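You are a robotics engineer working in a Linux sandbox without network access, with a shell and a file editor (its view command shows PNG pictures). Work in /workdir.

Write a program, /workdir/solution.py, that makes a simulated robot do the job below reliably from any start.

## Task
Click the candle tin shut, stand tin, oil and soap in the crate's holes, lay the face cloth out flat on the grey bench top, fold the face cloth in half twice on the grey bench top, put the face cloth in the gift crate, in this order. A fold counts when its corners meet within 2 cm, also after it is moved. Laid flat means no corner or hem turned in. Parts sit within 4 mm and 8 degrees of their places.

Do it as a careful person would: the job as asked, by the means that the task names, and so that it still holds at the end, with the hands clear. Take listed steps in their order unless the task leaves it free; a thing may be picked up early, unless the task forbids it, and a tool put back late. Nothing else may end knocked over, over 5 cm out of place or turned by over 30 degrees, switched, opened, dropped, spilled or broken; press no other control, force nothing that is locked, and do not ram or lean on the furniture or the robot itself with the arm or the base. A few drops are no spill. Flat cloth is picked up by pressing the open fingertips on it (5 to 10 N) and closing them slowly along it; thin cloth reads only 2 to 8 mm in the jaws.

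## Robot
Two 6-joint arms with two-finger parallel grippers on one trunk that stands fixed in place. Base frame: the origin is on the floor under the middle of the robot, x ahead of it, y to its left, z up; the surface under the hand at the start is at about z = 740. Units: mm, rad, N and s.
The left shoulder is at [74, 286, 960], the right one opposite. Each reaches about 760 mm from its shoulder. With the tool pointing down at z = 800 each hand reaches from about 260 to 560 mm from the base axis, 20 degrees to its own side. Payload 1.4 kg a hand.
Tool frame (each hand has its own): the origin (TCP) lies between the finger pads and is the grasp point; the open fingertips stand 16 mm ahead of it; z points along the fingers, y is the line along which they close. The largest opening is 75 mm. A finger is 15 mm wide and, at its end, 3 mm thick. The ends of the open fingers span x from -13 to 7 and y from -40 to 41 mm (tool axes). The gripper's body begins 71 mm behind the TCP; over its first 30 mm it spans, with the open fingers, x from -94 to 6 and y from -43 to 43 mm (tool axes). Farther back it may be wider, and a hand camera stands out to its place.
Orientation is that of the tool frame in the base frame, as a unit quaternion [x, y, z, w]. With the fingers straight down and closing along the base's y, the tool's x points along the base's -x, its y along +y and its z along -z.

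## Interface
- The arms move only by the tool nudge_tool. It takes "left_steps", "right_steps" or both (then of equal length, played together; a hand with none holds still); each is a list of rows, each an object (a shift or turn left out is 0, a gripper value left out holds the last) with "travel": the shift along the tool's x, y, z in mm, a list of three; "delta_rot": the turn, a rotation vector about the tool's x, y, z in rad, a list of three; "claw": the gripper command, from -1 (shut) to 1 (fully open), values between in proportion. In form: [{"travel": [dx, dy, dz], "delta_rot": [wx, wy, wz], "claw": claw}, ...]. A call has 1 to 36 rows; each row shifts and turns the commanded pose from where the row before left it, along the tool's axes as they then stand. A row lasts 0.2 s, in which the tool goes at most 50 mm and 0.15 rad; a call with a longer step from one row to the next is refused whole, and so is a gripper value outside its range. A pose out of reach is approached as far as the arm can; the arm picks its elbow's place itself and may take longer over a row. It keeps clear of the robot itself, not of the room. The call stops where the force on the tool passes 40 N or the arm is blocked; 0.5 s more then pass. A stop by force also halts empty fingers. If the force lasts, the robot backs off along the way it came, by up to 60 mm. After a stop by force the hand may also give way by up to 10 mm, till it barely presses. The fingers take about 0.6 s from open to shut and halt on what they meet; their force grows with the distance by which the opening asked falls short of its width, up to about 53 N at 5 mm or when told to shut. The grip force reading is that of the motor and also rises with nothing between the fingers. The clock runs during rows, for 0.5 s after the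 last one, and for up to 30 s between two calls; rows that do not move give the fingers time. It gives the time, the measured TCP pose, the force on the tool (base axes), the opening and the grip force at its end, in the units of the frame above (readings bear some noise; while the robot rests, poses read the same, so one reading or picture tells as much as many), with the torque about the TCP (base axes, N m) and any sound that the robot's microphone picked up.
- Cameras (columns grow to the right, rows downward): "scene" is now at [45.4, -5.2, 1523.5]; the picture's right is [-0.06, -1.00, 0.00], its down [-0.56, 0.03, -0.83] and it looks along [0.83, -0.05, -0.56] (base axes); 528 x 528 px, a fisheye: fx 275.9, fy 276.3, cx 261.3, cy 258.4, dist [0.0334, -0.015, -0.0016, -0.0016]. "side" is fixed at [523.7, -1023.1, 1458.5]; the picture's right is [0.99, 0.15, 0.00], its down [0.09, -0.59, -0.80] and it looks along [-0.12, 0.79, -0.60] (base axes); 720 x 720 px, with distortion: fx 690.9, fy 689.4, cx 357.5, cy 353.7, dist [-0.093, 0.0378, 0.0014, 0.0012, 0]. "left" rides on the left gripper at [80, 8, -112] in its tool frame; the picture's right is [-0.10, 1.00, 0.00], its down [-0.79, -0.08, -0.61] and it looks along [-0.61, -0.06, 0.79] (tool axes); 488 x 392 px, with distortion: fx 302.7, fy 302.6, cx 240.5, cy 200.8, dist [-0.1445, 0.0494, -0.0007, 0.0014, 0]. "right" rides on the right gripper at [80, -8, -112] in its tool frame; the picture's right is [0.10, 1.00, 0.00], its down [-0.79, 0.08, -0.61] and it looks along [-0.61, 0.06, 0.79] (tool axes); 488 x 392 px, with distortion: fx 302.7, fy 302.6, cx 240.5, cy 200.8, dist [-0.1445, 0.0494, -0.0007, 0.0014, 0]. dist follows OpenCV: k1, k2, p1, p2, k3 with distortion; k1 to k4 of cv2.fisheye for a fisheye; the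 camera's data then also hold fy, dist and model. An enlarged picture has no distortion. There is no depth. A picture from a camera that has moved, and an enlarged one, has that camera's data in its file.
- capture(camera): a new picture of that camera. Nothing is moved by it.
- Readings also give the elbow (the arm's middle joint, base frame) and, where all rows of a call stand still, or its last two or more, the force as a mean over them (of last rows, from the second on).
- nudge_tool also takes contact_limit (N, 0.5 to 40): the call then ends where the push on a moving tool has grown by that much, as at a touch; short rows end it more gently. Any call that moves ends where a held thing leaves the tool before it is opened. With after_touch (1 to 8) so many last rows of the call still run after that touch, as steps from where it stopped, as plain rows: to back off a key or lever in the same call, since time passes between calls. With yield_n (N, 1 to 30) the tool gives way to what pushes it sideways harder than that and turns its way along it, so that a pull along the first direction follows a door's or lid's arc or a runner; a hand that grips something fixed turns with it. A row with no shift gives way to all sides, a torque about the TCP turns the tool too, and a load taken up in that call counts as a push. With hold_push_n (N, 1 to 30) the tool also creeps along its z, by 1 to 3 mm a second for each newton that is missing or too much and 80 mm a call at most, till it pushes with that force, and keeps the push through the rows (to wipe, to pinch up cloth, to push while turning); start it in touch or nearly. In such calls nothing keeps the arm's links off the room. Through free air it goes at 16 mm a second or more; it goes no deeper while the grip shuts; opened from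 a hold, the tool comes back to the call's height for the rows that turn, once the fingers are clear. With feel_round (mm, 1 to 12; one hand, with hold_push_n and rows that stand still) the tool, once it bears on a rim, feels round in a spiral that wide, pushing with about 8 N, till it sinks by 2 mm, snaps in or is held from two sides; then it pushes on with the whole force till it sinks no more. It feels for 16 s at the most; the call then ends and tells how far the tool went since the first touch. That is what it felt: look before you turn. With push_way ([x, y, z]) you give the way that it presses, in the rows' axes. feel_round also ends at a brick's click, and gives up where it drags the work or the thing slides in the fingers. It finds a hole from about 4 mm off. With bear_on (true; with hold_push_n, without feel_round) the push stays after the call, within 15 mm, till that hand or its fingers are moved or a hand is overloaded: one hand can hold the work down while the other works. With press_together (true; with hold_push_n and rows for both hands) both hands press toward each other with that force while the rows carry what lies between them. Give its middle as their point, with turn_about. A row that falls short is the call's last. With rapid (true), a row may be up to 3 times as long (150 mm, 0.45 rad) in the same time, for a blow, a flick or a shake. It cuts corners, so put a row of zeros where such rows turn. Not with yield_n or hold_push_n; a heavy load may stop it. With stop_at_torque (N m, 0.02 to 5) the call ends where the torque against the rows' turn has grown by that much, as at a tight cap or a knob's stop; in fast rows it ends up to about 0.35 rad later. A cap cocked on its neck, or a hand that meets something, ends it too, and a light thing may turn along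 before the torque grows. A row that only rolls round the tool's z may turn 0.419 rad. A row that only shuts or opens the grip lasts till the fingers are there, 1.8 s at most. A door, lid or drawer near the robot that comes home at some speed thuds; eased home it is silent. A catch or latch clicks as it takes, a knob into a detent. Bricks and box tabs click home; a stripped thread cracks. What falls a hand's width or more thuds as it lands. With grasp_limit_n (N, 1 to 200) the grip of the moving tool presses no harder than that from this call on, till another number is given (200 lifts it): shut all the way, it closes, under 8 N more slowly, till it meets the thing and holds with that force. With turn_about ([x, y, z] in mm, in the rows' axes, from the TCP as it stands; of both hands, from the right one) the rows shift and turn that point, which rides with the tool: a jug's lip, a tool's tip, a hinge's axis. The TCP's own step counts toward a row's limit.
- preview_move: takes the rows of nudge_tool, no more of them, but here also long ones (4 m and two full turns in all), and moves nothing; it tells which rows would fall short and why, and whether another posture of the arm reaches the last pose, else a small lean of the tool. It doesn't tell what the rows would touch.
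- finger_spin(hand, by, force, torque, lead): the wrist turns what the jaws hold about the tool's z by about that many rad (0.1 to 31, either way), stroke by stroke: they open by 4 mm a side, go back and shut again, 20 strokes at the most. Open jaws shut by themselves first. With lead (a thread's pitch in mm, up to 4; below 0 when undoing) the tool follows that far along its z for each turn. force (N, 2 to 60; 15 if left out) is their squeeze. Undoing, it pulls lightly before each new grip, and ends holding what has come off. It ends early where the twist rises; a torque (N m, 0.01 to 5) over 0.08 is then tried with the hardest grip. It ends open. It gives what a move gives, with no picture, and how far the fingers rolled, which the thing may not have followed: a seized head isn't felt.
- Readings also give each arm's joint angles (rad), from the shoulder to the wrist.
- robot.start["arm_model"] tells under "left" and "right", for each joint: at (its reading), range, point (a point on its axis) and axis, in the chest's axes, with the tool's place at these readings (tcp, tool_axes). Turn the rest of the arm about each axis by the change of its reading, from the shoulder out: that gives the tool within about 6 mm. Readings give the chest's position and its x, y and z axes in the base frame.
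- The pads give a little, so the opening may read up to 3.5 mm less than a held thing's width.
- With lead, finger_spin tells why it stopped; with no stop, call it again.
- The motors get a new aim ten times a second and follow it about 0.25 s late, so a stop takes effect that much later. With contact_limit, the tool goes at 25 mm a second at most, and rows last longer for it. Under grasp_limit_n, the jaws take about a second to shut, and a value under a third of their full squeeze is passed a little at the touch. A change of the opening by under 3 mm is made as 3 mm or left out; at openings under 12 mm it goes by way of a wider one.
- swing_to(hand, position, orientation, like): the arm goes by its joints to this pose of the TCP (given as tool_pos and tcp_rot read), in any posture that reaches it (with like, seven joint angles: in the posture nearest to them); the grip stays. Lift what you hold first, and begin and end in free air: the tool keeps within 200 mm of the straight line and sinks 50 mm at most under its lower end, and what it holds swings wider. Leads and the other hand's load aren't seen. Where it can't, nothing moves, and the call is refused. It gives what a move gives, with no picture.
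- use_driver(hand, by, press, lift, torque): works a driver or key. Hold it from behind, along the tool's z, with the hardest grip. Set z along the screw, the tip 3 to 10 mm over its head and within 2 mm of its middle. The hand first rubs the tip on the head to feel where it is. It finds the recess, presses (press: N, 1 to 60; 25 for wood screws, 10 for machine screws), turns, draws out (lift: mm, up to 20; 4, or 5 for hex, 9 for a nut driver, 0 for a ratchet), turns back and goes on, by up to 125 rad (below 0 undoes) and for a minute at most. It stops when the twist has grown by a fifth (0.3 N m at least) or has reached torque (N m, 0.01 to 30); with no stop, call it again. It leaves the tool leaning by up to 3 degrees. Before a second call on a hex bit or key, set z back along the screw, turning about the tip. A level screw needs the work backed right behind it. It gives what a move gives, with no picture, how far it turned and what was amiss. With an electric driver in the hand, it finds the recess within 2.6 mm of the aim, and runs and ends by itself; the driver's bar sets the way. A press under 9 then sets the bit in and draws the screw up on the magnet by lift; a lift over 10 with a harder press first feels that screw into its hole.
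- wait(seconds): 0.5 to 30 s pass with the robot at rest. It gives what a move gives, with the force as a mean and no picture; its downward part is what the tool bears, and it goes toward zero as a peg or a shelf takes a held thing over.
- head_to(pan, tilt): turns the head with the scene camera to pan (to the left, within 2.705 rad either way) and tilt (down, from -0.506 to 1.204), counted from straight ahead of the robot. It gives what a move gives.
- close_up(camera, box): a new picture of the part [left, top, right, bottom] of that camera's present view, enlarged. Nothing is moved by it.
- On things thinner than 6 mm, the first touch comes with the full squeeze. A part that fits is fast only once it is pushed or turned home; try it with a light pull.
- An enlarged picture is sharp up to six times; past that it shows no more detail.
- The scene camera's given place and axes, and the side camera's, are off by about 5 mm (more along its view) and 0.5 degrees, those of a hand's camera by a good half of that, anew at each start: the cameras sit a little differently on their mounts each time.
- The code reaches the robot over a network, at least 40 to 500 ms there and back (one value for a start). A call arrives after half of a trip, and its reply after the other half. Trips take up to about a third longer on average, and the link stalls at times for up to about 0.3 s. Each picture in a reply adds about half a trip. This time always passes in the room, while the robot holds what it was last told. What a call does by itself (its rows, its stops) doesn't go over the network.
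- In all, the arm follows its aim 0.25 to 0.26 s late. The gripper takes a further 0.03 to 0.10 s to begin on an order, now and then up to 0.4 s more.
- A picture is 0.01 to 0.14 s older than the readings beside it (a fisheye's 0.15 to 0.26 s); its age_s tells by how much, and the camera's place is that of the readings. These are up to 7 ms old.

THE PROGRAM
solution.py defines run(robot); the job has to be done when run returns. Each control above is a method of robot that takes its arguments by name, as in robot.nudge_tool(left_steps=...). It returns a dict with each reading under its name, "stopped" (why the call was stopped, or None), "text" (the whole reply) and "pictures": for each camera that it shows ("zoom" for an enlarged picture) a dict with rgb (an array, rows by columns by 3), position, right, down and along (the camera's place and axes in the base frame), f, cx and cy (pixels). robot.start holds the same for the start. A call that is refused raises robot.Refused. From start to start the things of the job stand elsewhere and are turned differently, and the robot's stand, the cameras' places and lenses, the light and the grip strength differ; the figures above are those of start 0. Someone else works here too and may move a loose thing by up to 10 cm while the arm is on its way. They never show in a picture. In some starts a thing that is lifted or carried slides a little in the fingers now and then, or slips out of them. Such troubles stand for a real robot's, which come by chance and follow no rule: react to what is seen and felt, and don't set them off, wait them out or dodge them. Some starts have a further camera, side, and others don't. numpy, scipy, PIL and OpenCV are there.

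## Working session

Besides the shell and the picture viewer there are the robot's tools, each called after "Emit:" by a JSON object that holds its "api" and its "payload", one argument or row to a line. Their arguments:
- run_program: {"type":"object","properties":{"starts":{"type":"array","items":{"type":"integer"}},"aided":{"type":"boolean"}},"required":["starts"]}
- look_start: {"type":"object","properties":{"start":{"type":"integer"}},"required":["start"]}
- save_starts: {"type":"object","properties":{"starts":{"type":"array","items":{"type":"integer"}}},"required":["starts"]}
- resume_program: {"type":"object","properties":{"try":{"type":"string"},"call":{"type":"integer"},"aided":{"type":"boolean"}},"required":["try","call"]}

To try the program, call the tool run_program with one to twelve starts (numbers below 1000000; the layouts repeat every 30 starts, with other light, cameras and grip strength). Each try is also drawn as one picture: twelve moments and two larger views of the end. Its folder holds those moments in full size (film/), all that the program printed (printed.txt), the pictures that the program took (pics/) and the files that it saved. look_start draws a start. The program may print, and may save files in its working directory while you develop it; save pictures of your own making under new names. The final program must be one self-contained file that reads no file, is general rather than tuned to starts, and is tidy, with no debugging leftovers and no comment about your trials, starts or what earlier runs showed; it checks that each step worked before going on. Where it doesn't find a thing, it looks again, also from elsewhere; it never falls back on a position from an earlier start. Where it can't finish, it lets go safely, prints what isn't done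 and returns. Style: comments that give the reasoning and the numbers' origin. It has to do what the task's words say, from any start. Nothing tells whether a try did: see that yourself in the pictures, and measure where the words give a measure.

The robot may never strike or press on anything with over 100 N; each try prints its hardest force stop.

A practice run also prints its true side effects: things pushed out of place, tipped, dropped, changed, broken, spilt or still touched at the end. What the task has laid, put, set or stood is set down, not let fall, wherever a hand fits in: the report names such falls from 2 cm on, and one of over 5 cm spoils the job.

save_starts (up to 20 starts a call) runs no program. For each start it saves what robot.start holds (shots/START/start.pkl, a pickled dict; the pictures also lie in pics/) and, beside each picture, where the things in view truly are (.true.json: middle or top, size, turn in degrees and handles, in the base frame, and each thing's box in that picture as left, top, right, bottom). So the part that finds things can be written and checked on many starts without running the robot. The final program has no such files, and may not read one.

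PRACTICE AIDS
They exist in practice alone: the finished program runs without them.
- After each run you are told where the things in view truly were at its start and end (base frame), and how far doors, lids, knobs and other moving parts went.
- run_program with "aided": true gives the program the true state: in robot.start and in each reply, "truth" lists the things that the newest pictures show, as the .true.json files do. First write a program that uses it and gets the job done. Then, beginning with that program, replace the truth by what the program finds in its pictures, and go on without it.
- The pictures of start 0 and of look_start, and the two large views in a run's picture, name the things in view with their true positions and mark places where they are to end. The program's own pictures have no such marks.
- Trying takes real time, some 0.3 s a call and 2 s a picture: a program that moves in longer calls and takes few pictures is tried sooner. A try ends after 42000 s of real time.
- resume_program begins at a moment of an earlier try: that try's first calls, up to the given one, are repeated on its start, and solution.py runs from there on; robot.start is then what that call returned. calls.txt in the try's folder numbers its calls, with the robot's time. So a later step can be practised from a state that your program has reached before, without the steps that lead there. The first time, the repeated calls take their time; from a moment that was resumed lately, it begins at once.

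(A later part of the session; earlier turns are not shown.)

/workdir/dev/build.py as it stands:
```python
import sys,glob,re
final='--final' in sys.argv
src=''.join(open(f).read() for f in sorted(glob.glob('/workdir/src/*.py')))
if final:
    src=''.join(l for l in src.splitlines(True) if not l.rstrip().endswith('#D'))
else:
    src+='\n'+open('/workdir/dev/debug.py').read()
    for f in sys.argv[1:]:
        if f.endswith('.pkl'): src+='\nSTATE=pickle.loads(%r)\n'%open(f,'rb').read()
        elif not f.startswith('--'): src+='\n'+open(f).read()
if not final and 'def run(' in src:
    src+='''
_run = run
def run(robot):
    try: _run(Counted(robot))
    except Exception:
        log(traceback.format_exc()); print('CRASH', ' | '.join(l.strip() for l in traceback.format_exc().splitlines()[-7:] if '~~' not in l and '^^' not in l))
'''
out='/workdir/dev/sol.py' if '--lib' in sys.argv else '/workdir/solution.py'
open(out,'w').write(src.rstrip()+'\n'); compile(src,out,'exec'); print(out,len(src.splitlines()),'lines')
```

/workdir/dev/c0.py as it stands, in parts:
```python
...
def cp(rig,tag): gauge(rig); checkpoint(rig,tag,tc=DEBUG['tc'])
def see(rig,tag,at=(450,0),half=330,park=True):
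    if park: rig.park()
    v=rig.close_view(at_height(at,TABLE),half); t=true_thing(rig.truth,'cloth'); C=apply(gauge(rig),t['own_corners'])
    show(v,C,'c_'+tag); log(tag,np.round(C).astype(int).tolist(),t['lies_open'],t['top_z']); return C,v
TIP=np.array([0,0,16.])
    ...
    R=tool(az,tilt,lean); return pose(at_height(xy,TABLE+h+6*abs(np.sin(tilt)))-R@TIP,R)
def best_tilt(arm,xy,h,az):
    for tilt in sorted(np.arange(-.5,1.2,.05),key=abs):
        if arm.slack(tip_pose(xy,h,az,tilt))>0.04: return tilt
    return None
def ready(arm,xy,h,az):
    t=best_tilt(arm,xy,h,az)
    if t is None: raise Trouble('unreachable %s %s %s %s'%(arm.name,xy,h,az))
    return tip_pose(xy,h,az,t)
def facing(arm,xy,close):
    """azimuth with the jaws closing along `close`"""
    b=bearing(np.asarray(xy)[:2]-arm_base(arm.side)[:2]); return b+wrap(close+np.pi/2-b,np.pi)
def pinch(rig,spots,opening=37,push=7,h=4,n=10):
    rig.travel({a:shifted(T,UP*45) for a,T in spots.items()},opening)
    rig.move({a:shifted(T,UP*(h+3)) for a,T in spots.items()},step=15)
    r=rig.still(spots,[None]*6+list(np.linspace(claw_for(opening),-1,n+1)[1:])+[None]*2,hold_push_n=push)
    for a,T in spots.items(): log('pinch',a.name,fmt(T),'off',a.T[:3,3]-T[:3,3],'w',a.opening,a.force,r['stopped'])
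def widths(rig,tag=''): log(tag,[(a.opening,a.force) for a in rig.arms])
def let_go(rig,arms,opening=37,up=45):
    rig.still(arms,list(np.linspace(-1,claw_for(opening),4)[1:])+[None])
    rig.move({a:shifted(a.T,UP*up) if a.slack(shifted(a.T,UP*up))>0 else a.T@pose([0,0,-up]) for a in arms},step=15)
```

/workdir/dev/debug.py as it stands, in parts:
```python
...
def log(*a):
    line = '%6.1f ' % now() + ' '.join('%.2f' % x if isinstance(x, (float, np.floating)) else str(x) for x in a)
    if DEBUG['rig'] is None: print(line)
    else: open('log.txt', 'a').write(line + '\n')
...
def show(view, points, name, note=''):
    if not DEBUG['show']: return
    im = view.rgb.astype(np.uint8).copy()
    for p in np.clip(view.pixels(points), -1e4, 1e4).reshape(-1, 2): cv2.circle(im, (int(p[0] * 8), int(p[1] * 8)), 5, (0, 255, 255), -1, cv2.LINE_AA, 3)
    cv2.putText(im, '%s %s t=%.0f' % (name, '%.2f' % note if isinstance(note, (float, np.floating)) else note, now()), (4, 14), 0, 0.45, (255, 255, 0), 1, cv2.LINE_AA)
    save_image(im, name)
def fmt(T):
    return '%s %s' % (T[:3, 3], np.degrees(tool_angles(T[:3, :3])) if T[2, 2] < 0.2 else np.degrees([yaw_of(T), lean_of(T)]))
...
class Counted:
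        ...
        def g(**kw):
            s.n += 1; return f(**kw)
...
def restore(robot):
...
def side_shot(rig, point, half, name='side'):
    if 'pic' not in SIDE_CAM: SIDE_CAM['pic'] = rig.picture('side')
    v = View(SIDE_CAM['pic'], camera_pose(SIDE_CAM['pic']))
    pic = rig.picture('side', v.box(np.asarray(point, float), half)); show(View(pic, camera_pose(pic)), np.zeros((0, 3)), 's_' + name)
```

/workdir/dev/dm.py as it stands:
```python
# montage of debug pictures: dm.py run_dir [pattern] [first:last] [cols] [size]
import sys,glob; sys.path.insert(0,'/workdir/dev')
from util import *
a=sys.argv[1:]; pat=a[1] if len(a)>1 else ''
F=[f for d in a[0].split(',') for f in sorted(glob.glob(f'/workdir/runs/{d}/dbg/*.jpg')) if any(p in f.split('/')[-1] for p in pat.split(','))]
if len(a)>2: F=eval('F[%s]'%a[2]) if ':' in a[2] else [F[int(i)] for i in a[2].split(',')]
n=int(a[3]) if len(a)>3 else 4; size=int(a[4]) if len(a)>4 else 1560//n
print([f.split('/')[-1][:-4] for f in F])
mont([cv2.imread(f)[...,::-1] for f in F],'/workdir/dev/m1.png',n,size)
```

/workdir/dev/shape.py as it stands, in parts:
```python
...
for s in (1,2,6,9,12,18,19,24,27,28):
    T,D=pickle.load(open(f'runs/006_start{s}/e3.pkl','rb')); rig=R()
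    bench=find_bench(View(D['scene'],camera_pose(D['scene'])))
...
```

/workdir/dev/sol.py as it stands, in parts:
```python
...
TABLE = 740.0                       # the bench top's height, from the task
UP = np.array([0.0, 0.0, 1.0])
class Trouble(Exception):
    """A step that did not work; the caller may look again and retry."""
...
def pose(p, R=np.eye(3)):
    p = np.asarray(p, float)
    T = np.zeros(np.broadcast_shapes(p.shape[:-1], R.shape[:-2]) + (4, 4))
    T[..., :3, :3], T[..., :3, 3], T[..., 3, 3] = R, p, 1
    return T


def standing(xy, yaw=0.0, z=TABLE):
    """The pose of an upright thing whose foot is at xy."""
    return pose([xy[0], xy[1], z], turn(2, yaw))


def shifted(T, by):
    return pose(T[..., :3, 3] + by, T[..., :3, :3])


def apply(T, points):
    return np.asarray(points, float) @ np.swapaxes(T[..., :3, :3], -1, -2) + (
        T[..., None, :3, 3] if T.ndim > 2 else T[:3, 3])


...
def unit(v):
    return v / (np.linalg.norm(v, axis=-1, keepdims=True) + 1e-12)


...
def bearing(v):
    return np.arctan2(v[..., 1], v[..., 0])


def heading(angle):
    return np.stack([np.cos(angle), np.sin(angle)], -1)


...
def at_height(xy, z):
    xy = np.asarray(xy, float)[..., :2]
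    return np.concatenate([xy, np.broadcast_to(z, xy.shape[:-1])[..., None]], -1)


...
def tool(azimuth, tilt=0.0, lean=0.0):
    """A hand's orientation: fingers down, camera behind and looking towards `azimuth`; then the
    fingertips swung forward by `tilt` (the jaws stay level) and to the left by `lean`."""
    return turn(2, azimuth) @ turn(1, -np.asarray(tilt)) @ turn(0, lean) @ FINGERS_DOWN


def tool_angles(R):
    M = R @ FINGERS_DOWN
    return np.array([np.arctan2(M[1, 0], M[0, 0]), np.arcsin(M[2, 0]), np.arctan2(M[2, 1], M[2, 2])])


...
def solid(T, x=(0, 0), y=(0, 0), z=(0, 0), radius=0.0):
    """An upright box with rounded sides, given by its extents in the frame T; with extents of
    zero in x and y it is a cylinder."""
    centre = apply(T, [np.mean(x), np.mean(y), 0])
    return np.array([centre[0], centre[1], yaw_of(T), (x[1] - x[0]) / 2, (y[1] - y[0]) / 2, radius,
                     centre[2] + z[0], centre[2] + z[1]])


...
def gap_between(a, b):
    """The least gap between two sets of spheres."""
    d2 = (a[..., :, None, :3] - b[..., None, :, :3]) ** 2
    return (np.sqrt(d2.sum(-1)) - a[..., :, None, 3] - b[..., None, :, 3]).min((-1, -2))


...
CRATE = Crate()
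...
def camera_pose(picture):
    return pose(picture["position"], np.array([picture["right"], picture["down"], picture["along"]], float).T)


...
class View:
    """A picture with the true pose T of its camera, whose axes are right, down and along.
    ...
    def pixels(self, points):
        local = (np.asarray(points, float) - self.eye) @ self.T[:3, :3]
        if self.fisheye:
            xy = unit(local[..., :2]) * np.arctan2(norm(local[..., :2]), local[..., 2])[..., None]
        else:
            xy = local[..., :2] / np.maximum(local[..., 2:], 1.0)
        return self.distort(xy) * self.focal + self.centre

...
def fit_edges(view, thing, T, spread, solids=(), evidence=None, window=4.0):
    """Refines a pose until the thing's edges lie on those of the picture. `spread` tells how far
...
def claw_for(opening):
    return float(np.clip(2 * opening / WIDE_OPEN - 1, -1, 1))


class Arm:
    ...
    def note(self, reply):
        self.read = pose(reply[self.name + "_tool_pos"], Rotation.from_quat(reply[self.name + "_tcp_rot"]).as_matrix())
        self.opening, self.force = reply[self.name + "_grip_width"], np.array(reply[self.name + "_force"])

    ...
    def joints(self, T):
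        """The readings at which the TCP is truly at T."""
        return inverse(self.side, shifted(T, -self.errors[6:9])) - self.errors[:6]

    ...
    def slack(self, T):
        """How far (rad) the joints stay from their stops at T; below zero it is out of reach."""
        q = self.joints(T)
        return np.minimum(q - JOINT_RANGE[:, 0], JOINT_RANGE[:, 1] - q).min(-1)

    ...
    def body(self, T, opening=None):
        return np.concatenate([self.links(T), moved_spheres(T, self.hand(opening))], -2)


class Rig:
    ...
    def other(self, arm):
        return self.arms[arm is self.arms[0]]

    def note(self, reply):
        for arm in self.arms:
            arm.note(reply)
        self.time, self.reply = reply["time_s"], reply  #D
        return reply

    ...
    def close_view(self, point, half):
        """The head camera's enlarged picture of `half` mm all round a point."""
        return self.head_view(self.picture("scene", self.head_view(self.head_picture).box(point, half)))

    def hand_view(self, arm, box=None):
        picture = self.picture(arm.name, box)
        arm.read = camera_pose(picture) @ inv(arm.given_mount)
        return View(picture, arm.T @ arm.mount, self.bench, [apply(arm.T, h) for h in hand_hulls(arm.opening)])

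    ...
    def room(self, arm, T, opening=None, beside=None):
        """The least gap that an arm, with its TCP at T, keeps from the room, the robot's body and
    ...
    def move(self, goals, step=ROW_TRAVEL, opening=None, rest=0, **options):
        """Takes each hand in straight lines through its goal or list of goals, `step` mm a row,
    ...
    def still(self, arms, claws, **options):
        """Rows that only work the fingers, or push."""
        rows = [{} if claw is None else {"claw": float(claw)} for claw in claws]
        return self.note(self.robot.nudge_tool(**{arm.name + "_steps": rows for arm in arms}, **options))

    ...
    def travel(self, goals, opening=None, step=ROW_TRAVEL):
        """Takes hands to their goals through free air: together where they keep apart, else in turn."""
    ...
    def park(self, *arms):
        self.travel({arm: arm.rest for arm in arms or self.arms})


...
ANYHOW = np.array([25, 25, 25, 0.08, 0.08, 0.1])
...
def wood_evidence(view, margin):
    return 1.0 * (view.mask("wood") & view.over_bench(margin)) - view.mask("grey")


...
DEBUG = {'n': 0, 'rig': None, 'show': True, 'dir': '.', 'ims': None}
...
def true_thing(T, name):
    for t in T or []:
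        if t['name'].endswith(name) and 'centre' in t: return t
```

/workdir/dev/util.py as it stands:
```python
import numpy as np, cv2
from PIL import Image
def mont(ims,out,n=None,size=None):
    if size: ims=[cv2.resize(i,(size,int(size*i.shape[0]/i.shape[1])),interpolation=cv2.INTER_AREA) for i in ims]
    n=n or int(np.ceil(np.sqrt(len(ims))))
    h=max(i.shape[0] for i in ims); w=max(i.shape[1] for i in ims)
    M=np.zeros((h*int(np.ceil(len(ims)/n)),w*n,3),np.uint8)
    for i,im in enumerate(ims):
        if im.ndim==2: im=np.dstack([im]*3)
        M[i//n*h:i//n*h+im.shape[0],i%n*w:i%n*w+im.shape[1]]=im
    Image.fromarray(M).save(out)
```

Emit:
{"api": "run_program", "payload": {
  "starts": [3,4,5],
  "aided": true
}}

```text
start 3: the program ran to its end; ended at 84 s after 55 calls; force stops 0; side effects: none; picture: runs/010_start3/film.png
truly, at the start (base frame, mm): gift crate middle [523.0, -332.0, 760.0], turned 133.0 degrees; copper candle tin middle [259.0, -358.0, 765.0], turned -14.0 degrees; bath oil bottle middle [231.0, -285.0, 778.0], turned 8.0 degrees; soap cube middle [276.0, -484.0, 757.0], turned -59.0 degrees; copper tin lid middle [298.0, -268.0, 746.0], turned -83.0 degrees; face cloth middle [462.0, 2.0, 765.0], its own corners [[470.0, 77.0, 743.0], [416.0, -7.0, 743.0], [492.0, -147.0, 743.0], [484.0, 78.0, 743.0]], 28% lying open; gift crate top [549.0, -360.0, 745.0], turned 133.0 degrees
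truly, at the end (base frame, mm): gift crate middle [523.0, -332.0, 760.0], turned 133.0 degrees; copper candle tin middle [259.0, -358.0, 765.0], turned -14.0 degrees; bath oil bottle middle [231.0, -285.0, 778.0], turned 8.0 degrees; soap cube middle [276.0, -484.0, 757.0], turned -59.0 degrees; copper tin lid middle [298.0, -268.0, 746.0], turned -83.0 degrees; face cloth middle [463.0, 1.0, 765.0], its own corners [[470.0, 77.0, 743.0], [416.0, -7.0, 743.0], [498.0, -152.0, 743.0], [484.0, 78.0, 743.0]], 29% lying open; gift crate top [549.0, -360.0, 745.0], turned 133.0 degrees

start 4: the program ran to its end; ended at 100 s after 55 calls; force stops 0; side effects: none; picture: runs/010_start4/film.png
truly, at the start (base frame, mm): gift crate middle [538.0, -335.0, 760.0], turned -97.0 degrees; copper candle tin middle [308.0, -586.0, 765.0], turned -40.0 degrees; bath oil bottle middle [424.0, -564.0, 778.0], turned -118.0 degrees; soap cube middle [344.0, -510.0, 757.0], turned -4.0 degrees; copper tin lid middle [323.0, -432.0, 746.0], turned -112.0 degrees; face cloth middle [376.0, -90.0, 765.0], its own corners [[400.0, -16.0, 743.0], [336.0, -95.0, 743.0], [390.0, -234.0, 743.0], [442.0, -8.0, 743.0]], 28% lying open; grey bench top top [523.0, -150.0, 740.0], turned -90.0 degrees; gift crate top [542.0, -298.0, 745.0], turned -97.0 degrees
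truly, at the end (base frame, mm): gift crate middle [538.0, -335.0, 760.0], turned -97.0 degrees; copper candle tin middle [308.0, -586.0, 765.0], turned -40.0 degrees; bath oil bottle middle [424.0, -564.0, 778.0], turned -118.0 degrees; soap cube middle [344.0, -510.0, 757.0], turned -4.0 degrees; copper tin lid middle [323.0, -432.0, 746.0], turned -112.0 degrees; face cloth middle [372.0, 142.0, 750.0], its own corners [[272.0, -36.0, 749.0], [498.0, 96.0, 767.0], [422.0, 349.0, 758.0], [465.0, 103.0, 743.0]], 49% lying open; grey bench top top [523.0, -150.0, 740.0], turned -90.0 degrees; gift crate top [542.0, -298.0, 745.0], turned -97.0 degrees

start 5: the program ran to its end; ended at 81 s after 44 calls; force stops 0; side effects: none; picture: runs/010_start5/film.png
truly, at the start (base frame, mm): gift crate middle [512.0, -389.0, 760.0], turned 166.0 degrees; copper candle tin middle [266.0, -237.0, 765.0], turned -133.0 degrees; bath oil bottle middle [288.0, -379.0, 778.0], turned 140.0 degrees; soap cube middle [295.0, -464.0, 757.0], turned 15.0 degrees; copper tin lid middle [222.0, -451.0, 746.0], turned 88.0 degrees; face cloth middle [299.0, -28.0, 764.0], its own corners [[359.0, 14.0, 743.0], [258.0, 0.0, 743.0], [212.0, -147.0, 743.0], [393.0, 6.0, 743.0]], 29% lying open; grey bench top top [423.0, -100.0, 740.0], turned -90.0 degrees; gift crate top [549.0, -398.0, 745.0], turned 166.0 degrees
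truly, at the end (base frame, mm): gift crate middle [512.0, -389.0, 760.0], turned 166.0 degrees; copper candle tin middle [266.0, -237.0, 765.0], turned -133.0 degrees; bath oil bottle middle [288.0, -379.0, 778.0], turned 140.0 degrees; soap cube middle [295.0, -464.0, 757.0], turned 15.0 degrees; copper tin lid middle [222.0, -451.0, 746.0], turned 88.0 degrees; face cloth middle [299.0, -28.0, 764.0], its own corners [[359.0, 14.0, 743.0], [258.0, 0.0, 743.0], [212.0, -147.0, 743.0], [393.0, 6.0, 743.0]], 29% lying open; grey bench top top [423.0, -100.0, 740.0], turned -90.0 degrees; gift crate top [549.0, -398.0, 745.0], turned 166.0 degrees
CRASH File "solution.py", line 1131, in pinch | rig.travel({a:shifted(T,UP*45) for a,T in spots.items()},opening) | File "solution.py", line 853, in travel | raise Trouble("an arm was stopped on its way") | <run_path>.Trouble: an arm was stopped on its way
```

```bash
cd /workdir && for s in 3 4 5; do grep -A12 CHECKPOINT.cal runs/010_start$s/log.txt | cut -c1-260 | grep -v File; done; python3 dev/dm.py 010_start3,010_start4 _c_,_s_ : 4
```

```text
  55.6 CHECKPOINT cal call 41
  56.5 heap [[472, 76, 743], [418, -8, 743], [494, -148, 743], [486, 77, 743]] 0.28 808.00
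  66.6 pinch left [ 488.3 -115.1  756.8] [-79.6  31.5   0. ] off [  8.2 -10.2   1.7] w 27.80 [0.8 1.8 8.1] None
  67.7    stop: None ['left hand out of reach, approached as far as the arm can']
  67.7 hang [(27.8, array([-1.7,  1.1,  0.7])), (75.0, array([0.1, 0.8, 1. ]))]
  76.0 laid [(27.8, array([-1.3, -0.8,  1.5])), (75.0, array([0.5, 0.3, 0.6]))]
  83.1 CHECKPOINT kite call 53
  83.1 kite [[472, 76, 743], [418, -8, 743], [500, -153, 743], [486, 77, 743]] 0.29 807.00
  60.0 CHECKPOINT cal call 41
  61.1 heap [[403, -17, 743], [340, -97, 743], [396, -235, 743], [445, -9, 743]] 0.28 805.00
  74.9 pinch left [ 395.7 -201.9  756.8] [-90.1  31.5   0. ] off [  3.7 -13.7   2.5] w 4.20 [-0.5  2.1  8.6] None
  80.2 hang [(4.0, array([ 0.4, -1.3,  0.3])), (75.0, array([ 0.1, -1.2,  0.1]))]
  86.6 laid [(4.0, array([-0.6, -1.1,  1.5])), (75.0, array([-0.8, -0.3, -0.6]))]
  98.5 CHECKPOINT kite call 53
  98.5 kite [[275, -39, 749], [500, 96, 767], [421, 348, 758], [467, 103, 743]] 0.49 769.00
  71.7 CHECKPOINT cal call 41
  73.0 heap [[360, 10, 743], [259, -4, 743], [213, -151, 743], [394, 2, 743]] 0.29 803.00
  80.5    stop: None ['left hand out of reach, approached as far as the arm can']
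  80.5 Traceback (most recent call last):
    try: _run(Counted(robot))
         ~~~~^^^^^^^^^^^^^^^^
    pinch(rig,{a:ready(a,g,0,facing(a,g,bearing(d)+np.pi/2))}); rig.cloth=[]
    ~~~~~^^^^^^^^^^^^^^^^^^^^^^^^^^^^^^^^^^^^^^^^^^^^^^^^^^^^^
    rig.travel({a:shifted(T,UP*45) for a,T in spots.items()},opening)
    ~~~~~~~~~~^^^^^^^^^^^^^^^^^^^^^^^^^^^^^^^^^^^^^^^^^^^^^^^^^^^^^^^
['015_c_heap', '016_s_hang', '017_c_kite', '018_s_kite', '015_c_heap', '016_s_hang', '017_c_kite', '018_s_kite']
```

View /workdir/dev/m1.png

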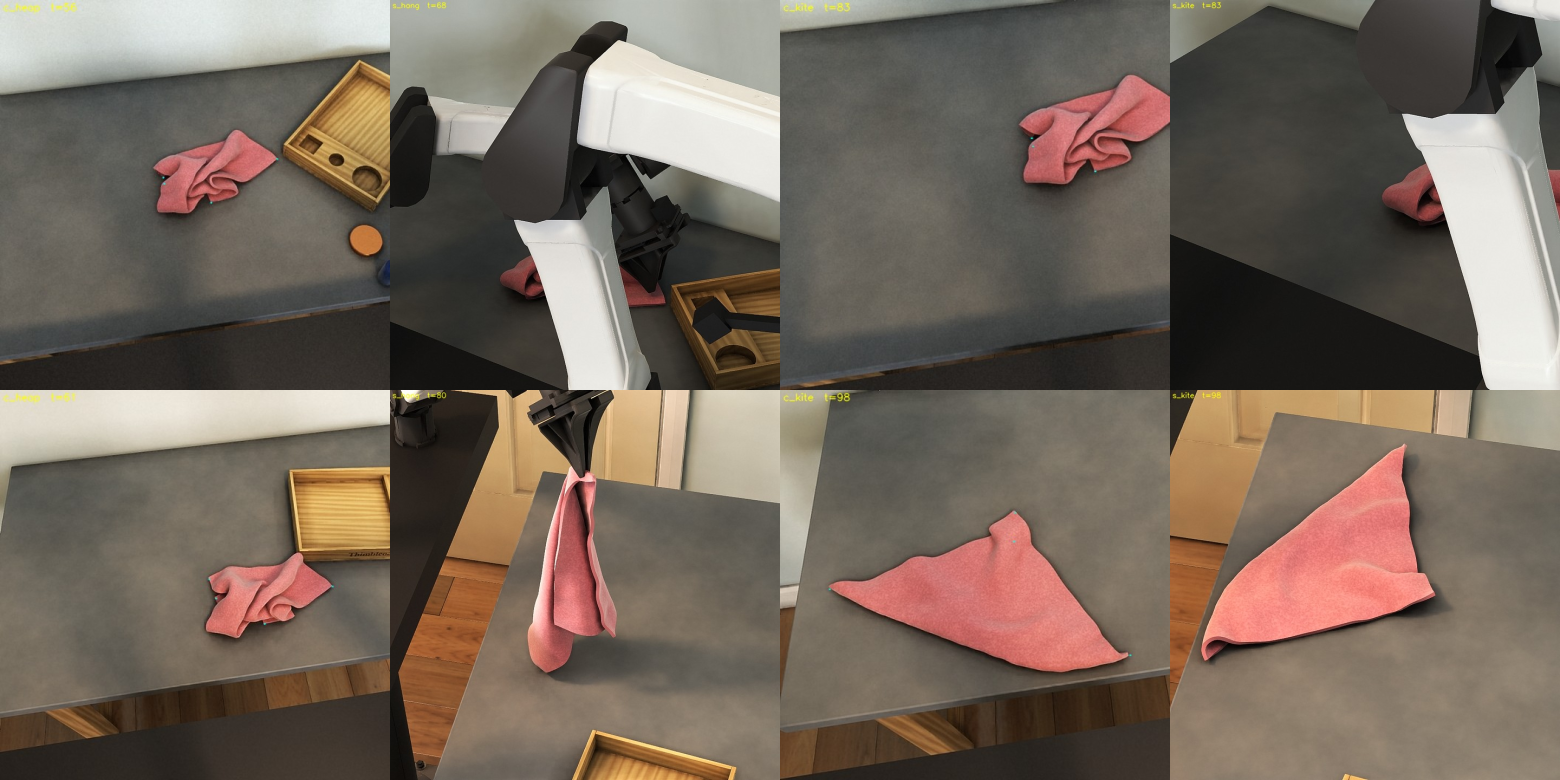

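```bash
cd /workdir; python3 dev/build.py --lib; cat > /tmp/v8.py <<'E'
import sys; sys.path.insert(0,'dev')
exec(open('dev/sol.py').read())
from util import *
DEBUG['show']=False; ims=[]
for s in (1,2,6,9,12,18,19,24,27,28):
    T,D=pickle.load(open(f'runs/006_start{s}/e3.pkl','rb'))
    tc=true_thing(T,'crate'); C=standing(tc['centre'],np.radians(tc['yaw'])); v=View(D['crate'],camera_pose(D['crate']))
    f=fit_edges(v,CRATE,C,ANYHOW,[],wood_evidence(v,40),20); cam=C@inv(f.T)@v.T
    v=View(D['cloth'],cam); t=true_thing(T,'cloth'); im=v.rgb.astype(np.uint8).copy()
    for i,p in enumerate(v.pixels(t['own_corners'])):
        cv2.circle(im,tuple(p.astype(int).tolist()),9,(0,255,255),1,cv2.LINE_AA); cv2.putText(im,str(i),(int(p[0])+9,int(p[1])-9),0,.5,(255,255,0),1)
    ims.append(im[70:460,70:460])
mont(ims,'dev/m1.png',4)
E
python3 /tmp/v8.py
```

```text
/workdir/dev/sol.py 1104 lines
```

View /workdir/dev/m1.png

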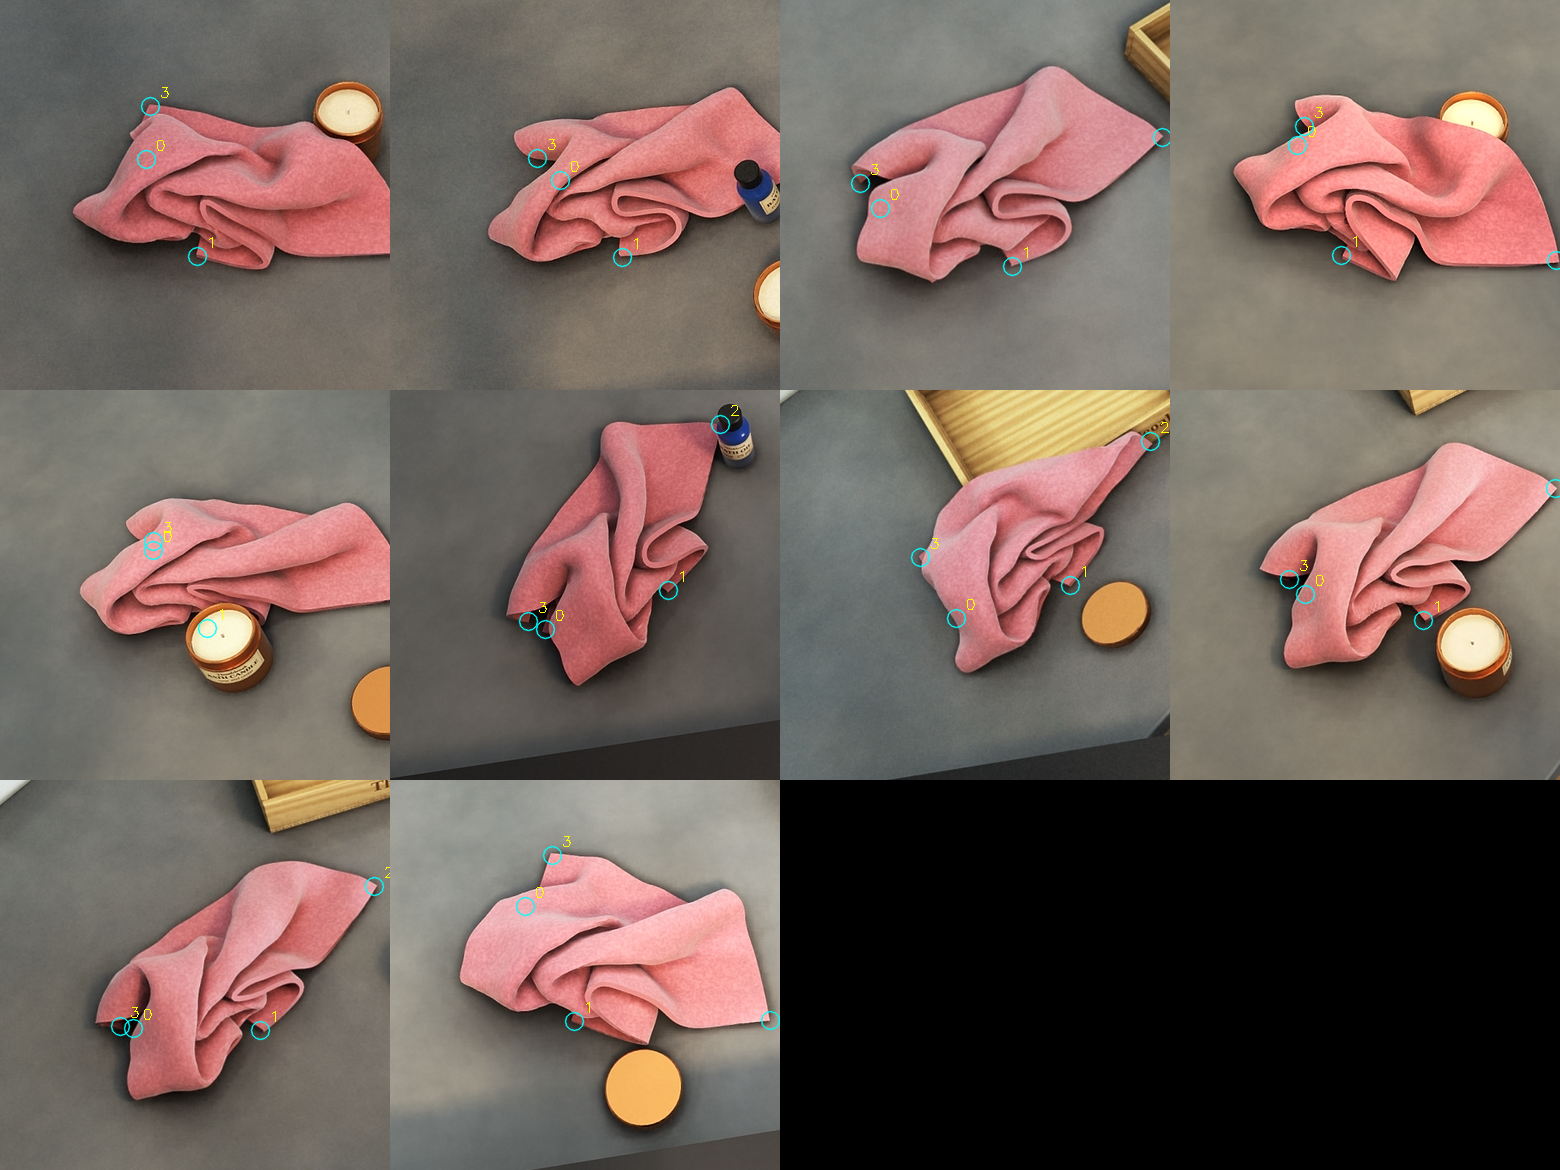

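```bash
cd /workdir && python3 - <<'E'
s=open('dev/c0.py').read()
a=s.index('def best_tilt'); b=s.index('def facing')
s=s[:a]+'''def ready(arm,xy,h,az,slack=0.1):
    tl,ln=[g.ravel() for g in np.meshgrid(np.arange(-.5,1.3,.04),np.arange(-.6,.61,.1) if h>25 else [0.])]
    R=tool(az,tl,ln); T=pose(at_height(np.tile(np.asarray(xy,float)[:2],(len(tl),1)),TABLE+h+6*abs(np.sin(tl)))-R@TIP,R)
    ok=arm.slack(T)>slack
    if h<25: ok&=arm.slack(shifted(T,UP*30))>0.03
    if not ok.any(): raise Trouble('unreachable %s %s %s %s'%(arm.name,xy,h,az))
    return T[np.argmin(np.where(ok,tl**2+2*ln**2,99))]
'''+s[b:]
a=s.index('def pinch'); b=s.index('def widths')
s=s[:a]+'''def pinch(rig,spots,opening=37,push=7,h=4,n=10,up=70):
    rig.travel({a:shifted(T,UP*30)@pose([0,0,30-up]) for a,T in spots.items()},opening)
    rig.move({a:[shifted(T,UP*30),shifted(T,UP*(h+3))] for a,T in spots.items()},step=15)
    for a,T in spots.items():
        r=rig.still([a],[None]*5+list(np.linspace(claw_for(opening),-1,n+1)[1:])+[None]*2,hold_push_n=push,push_way=(-a.T[2,:3]).tolist())
        log('pinch',a.name,fmt(T),'off',a.T[:3,3]-T[:3,3],'w',a.opening,a.force,r['stopped'],[k for k in r if 'reach' in k])
def tip(a): return apply(a.T,TIP)
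def az_of(a): return tool_angles(a.T[:3,:3])[0]
'''+s[b:]
open('dev/c0.py','w').write(s)
E
cat > dev/c2.py <<'E'
def run(robot):
    rig=restore(robot); L,R=rig.arms; rig.note(robot.wait(seconds=.5))
    C,v=see(rig,'heap'); m=C.mean(0)
    d2=unit((m-C[2])[:2]); d1=heading(bearing(m-C[1])-0.5); g2=C[2,:2]+22*d2; g1=C[1,:2]+14*d1
    rig.cloth=[solid(standing(m),z=(0,40),radius=40)]
    pinch(rig,{L:ready(L,g1,0,bearing(d1)),R:ready(R,g2,0,bearing(d2))},opening=30); rig.cloth=[]
    rig.hand_view(L); rig.hand_view(R)
    y=30; x=450; w=105; A=0.75
    def both(x,h,w): return {L:ready(L,(x,y+w),h,-A),R:ready(R,(x,y-w),h,A)}
    def path(*pts):
        P=[both(*p) for p in pts]; return {a:[p[a] for p in P] for a in (L,R)}
    rig.move({a:[ready(a,tip(a),70,az_of(a)),both(x,200,w)[a],both(x,320,w)[a]] for a in (L,R)},step=25,rest=2); widths(rig,'hang')
    rig.close_view(np.array([x,y,900.]),260); 
    for w in (115,125,130,135,140,145):
        rig.move(both(x,320,w),step=5,rest=2); log('w',w,tip(L),tip(R),L.force,R.force,L.opening,R.opening)
        if R.force[1]-L.force[1]>9: break
    v=rig.close_view(np.array([x,y,900.]),260); show(v,np.zeros((0,3)),'c_taut'); side_shot(rig,(x,y,900),250,'taut')
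    w-=5
    rig.move(path((560,320,w),(620,300,w),(560,220,w),(490,130,w),(420,60,w),(350,20,w),(300,8,w)),step=25); widths(rig,'laid')
    let_go(rig,[L,R],30); rig.park(); cp(rig,'lay1'); see(rig,'lay1',(450,y),250)
E
python3 dev/build.py dev/c0.py dev/c2.py runs/010_start3/state_cal.pkl; sed -n '40,43p' runs/010_start3/calls.txt | cut -c1-150
```

```text
/workdir/solution.py 1169 lines
40 54.0 s capture
41 55.6 s wait
42 56.5 s nudge_tool
43 56.8 s close_up
```

Emit:
{"api": "resume_program", "payload": {
  "try": "010_start3",
  "call": 41,
  "aided": true
}}

```text
start 3: the program ran to its end; ended at 64 s after 4 calls; force stops 0; side effects: none; picture: runs/011_start3/film.png
truly, at the start (base frame, mm): gift crate middle [523.0, -332.0, 760.0], turned 133.0 degrees; copper candle tin middle [259.0, -358.0, 765.0], turned -14.0 degrees; bath oil bottle middle [231.0, -285.0, 778.0], turned 8.0 degrees; soap cube middle [276.0, -484.0, 757.0], turned -59.0 degrees; copper tin lid middle [298.0, -268.0, 746.0], turned -83.0 degrees; face cloth middle [462.0, 2.0, 765.0], its own corners [[470.0, 77.0, 743.0], [416.0, -7.0, 743.0], [492.0, -147.0, 743.0], [484.0, 78.0, 743.0]], 28% lying open; gift crate top [549.0, -360.0, 745.0], turned 133.0 degrees
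truly, at the end (base frame, mm): gift crate middle [523.0, -332.0, 760.0], turned 133.0 degrees; copper candle tin middle [259.0, -358.0, 765.0], turned -14.0 degrees; bath oil bottle middle [231.0, -285.0, 778.0], turned 8.0 degrees; soap cube middle [276.0, -484.0, 757.0], turned -59.0 degrees; copper tin lid middle [298.0, -268.0, 746.0], turned -83.0 degrees; face cloth middle [462.0, 2.0, 765.0], its own corners [[470.0, 77.0, 743.0], [416.0, -7.0, 743.0], [492.0, -147.0, 743.0], [484.0, 78.0, 743.0]], 28% lying open; gift crate top [549.0, -360.0, 745.0], turned 133.0 degrees
CRASH File "solution.py", line 1130, in pinch | rig.travel({a:shifted(T,UP*30)@pose([0,0,30-up]) for a,T in spots.items()},opening) | File "solution.py", line 853, in travel | raise Trouble("an arm was stopped on its way") | <run_path>.Trouble: an arm was stopped on its way
```

```bash
cd /workdir && head -5 runs/011_start3/log.txt | cut -c1-300; cat runs/011_start3/calls.txt | tail -5; python3 dev/build.py --lib dev/c0.py runs/010_start3/state_cal.pkl; cat > /tmp/v9.py <<'E'
exec(open('dev/sol.py').read())
class R: start={}
rig=restore(R()); DEBUG['rig']=None; L,R=rig.arms
C=np.array([[472, 76, 743], [418, -8, 743], [494, -148, 743], [486, 77, 743.]]); m=C.mean(0)
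d2=unit((m-C[2])[:2]); d1=heading(bearing(m-C[1])-0.5); g2=C[2,:2]+22*d2; g1=C[1,:2]+14*d1
G={L:ready(L,g1,0,bearing(d1)),R:ready(R,g2,0,bearing(d2))}
G={a:shifted(T,UP*30)@pose([0,0,-40]) for a,T in G.items()}
for a,T in G.items(): print(fmt(T),np.round(a.joints(T)*10),a.slack(T),rig.room(a,T,30,G[rig.other(a)]))
print(gap_between(L.body(G[L],30),R.body(G[R],30)))
E
python3 /tmp/v9.py
```

```text
  57.8 heap [[472, 76, 743], [418, -8, 743], [494, -148, 743], [486, 77, 743]] 0.28 808.00
  63.6    stop: None ['left hand out of reach, approached as far as the arm can', 'right hand out of reach, approached as far as the arm can']
  63.6 Traceback (most recent call last):
  File "solution.py", line 1167, in run
    try: _run(Counted(robot))
41 55.6 s wait
42 56.8 s wait
43 57.8 s nudge_tool
44 58.0 s close_up
45 63.6 s nudge_tool
/workdir/dev/sol.py 1142 lines
[430.1 -12.5 826.1] [-20.3   1.1   0. ] [ 7. 14.  2. 15. 16.  3.] -0.20485187194433022 -109.8679140778562
[ 490.3 -127.5  826.1] [100.2   1.1   0. ] [  5.   9.  11.  11.  16. -13.] 0.4355793314983005 -109.8679140778562
-54.80889562419179
```

```bash
cd /workdir && python3 - <<'E'
s=open('dev/c0.py').read()
s=s.replace("def ready(arm,xy,h,az,slack=0.1):","def ready(arm,xy,h,az,tilt=0.,slack=0.1):").replace("tl**2+2*ln**2","(tl-tilt)**2+2*ln**2")
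s=s.replace("rig.travel({a:shifted(T,UP*30)@pose([0,0,30-up]) for a,T in spots.items()},opening)","""if len(spots)==2: log('gap',gap_between(*[a.body(T,opening) for a,T in spots.items()]))
    rig.travel({a:ready(a,apply(T,TIP),up,*tool_angles(T[:3,:3])[:2]) for a,T in spots.items()},opening)""")
s=s.replace("rig.move({a:shifted(a.T,UP*up) if a.slack(shifted(a.T,UP*up))>0 else a.T@pose([0,0,-up]) for a in arms},step=15)","rig.move({a:[shifted(a.T,UP*20),ready(a,tip(a),up,*tool_angles(a.T[:3,:3])[:2])] for a in arms},step=15)").replace("opening=37,up=45","opening=37,up=70")
open('dev/c0.py','w').write(s)
s=open('dev/c2.py').read()
a=s.index("    rig.cloth=[solid"); b=s.index("    y=30")
s=s[:a]+'''    pinch(rig,{L:ready(L,g1,0,bearing(d1))},opening=30); show(rig.hand_view(L),np.zeros((0,3)),'c_hand')
    rig.move({L:[ready(L,g1-30*d1,15,bearing(d1)),ready(L,g1+[-110,90],8,-.7)]},step=20); widths(rig,'drawn'); let_go(rig,[L],30)
    C,v=see(rig,'drawn',half=250); m=C.mean(0); m=np.r_[true_thing(rig.truth,'cloth')['centre']]
    d2=unit((m-C[2])[:2]); d1=unit((m-C[1])[:2]); g2=C[2,:2]+22*d2; g1=C[1,:2]+22*d1
    pinch(rig,{L:ready(L,g1,0,bearing(d1),.3),R:ready(R,g2,0,bearing(d2),.3)},opening=30)
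'''+s[b:]
open('dev/c2.py','w').write(s)
E
python3 dev/build.py dev/c0.py dev/c2.py runs/010_start3/state_cal.pkl
```

```text
/workdir/solution.py 1172 lines
```

Emit:
{"api": "resume_program", "payload": {
  "try": "010_start3",
  "call": 41,
  "aided": true
}}

```text
start 3: the program ran to its end; ended at 86 s after 13 calls; force stops 0; side effects: none; picture: runs/012_start3/film.png
truly, at the start (base frame, mm): gift crate middle [523.0, -332.0, 760.0], turned 133.0 degrees; copper candle tin middle [259.0, -358.0, 765.0], turned -14.0 degrees; bath oil bottle middle [231.0, -285.0, 778.0], turned 8.0 degrees; soap cube middle [276.0, -484.0, 757.0], turned -59.0 degrees; copper tin lid middle [298.0, -268.0, 746.0], turned -83.0 degrees; face cloth middle [462.0, 2.0, 765.0], its own corners [[470.0, 77.0, 743.0], [416.0, -7.0, 743.0], [492.0, -147.0, 743.0], [484.0, 78.0, 743.0]], 28% lying open; gift crate top [549.0, -360.0, 745.0], turned 133.0 degrees
truly, at the end (base frame, mm): gift crate middle [523.0, -332.0, 760.0], turned 133.0 degrees; copper candle tin middle [259.0, -358.0, 765.0], turned -14.0 degrees; bath oil bottle middle [231.0, -285.0, 778.0], turned 8.0 degrees; soap cube middle [276.0, -484.0, 757.0], turned -59.0 degrees; copper tin lid middle [298.0, -268.0, 746.0], turned -83.0 degrees; face cloth middle [375.0, 84.0, 762.0], its own corners [[385.0, 169.0, 743.0], [335.0, 90.0, 743.0], [392.0, -69.0, 743.0], [454.0, 142.0, 743.0]], 30% lying open; grey bench top top [473.0, 0.0, 740.0], turned -90.0 degrees; gift crate top [549.0, -360.0, 745.0], turned 133.0 degrees
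CRASH File "solution.py", line 1131, in pinch | rig.travel({a:ready(a,apply(T,TIP),up,*tool_angles(T[:3,:3])[:2]) for a,T in spots.items()},opening) | File "solution.py", line 853, in travel | raise Trouble("an arm was stopped on its way") | <run_path>.Trouble: an arm was stopped on its way
```

```bash
cd /workdir && cut -c1-220 runs/012_start3/log.txt; python3 dev/dm.py 012_start3 _c_,_s_ 1: 3
```

```text
  57.8 heap [[472, 76, 743], [418, -8, 743], [494, -148, 743], [486, 77, 743]] 0.28 808.00
  69.5 pinch left [430.7 -12.9 756.1] [-20.2   1.1   0. ] off [ 0.3 -2.4 15.7] w 6.60 [-0.4  0.2  6.7] None []
  72.3 drawn [(4.5, array([ 4.4, -5.3, 17. ])), (75.0, array([ 0. , -0.3, -0.1]))]
  79.8 drawn [[386, 168, 743], [337, 89, 743], [394, -70, 743], [455, 141, 743]] 0.30 797.00
  79.8 gap 0.37
  85.8    stop: None ['left hand out of reach, approached as far as the arm can']
  85.8 Traceback (most recent call last):
  File "solution.py", line 1170, in run
    try: _run(Counted(robot))
         ~~~~^^^^^^^^^^^^^^^^
  File "solution.py", line 1151, in run
    pinch(rig,{L:ready(L,g1,0,bearing(d1),.3),R:ready(R,g2,0,bearing(d2),.3)},opening=30)
    ~~~~~^^^^^^^^^^^^^^^^^^^^^^^^^^^^^^^^^^^^^^^^^^^^^^^^^^^^^^^^^^^^^^^^^^^^^^^^^^^^^^^^
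  File "solution.py", line 1131, in pinch
    rig.travel({a:ready(a,apply(T,TIP),up,*tool_angles(T[:3,:3])[:2]) for a,T in spots.items()},opening)
    ~~~~~~~~~~^^^^^^^^^^^^^^^^^^^^^^^^^^^^^^^^^^^^^^^^^^^^^^^^^^^^^^^^^^^^^^^^^^^^^^^^^^^^^^^^^^^^^^^^^^
  File "solution.py", line 853, in travel
    raise Trouble("an arm was stopped on its way")
<run_path>.Trouble: an arm was stopped on its way

['002_c_hand', '003_c_drawn']
```

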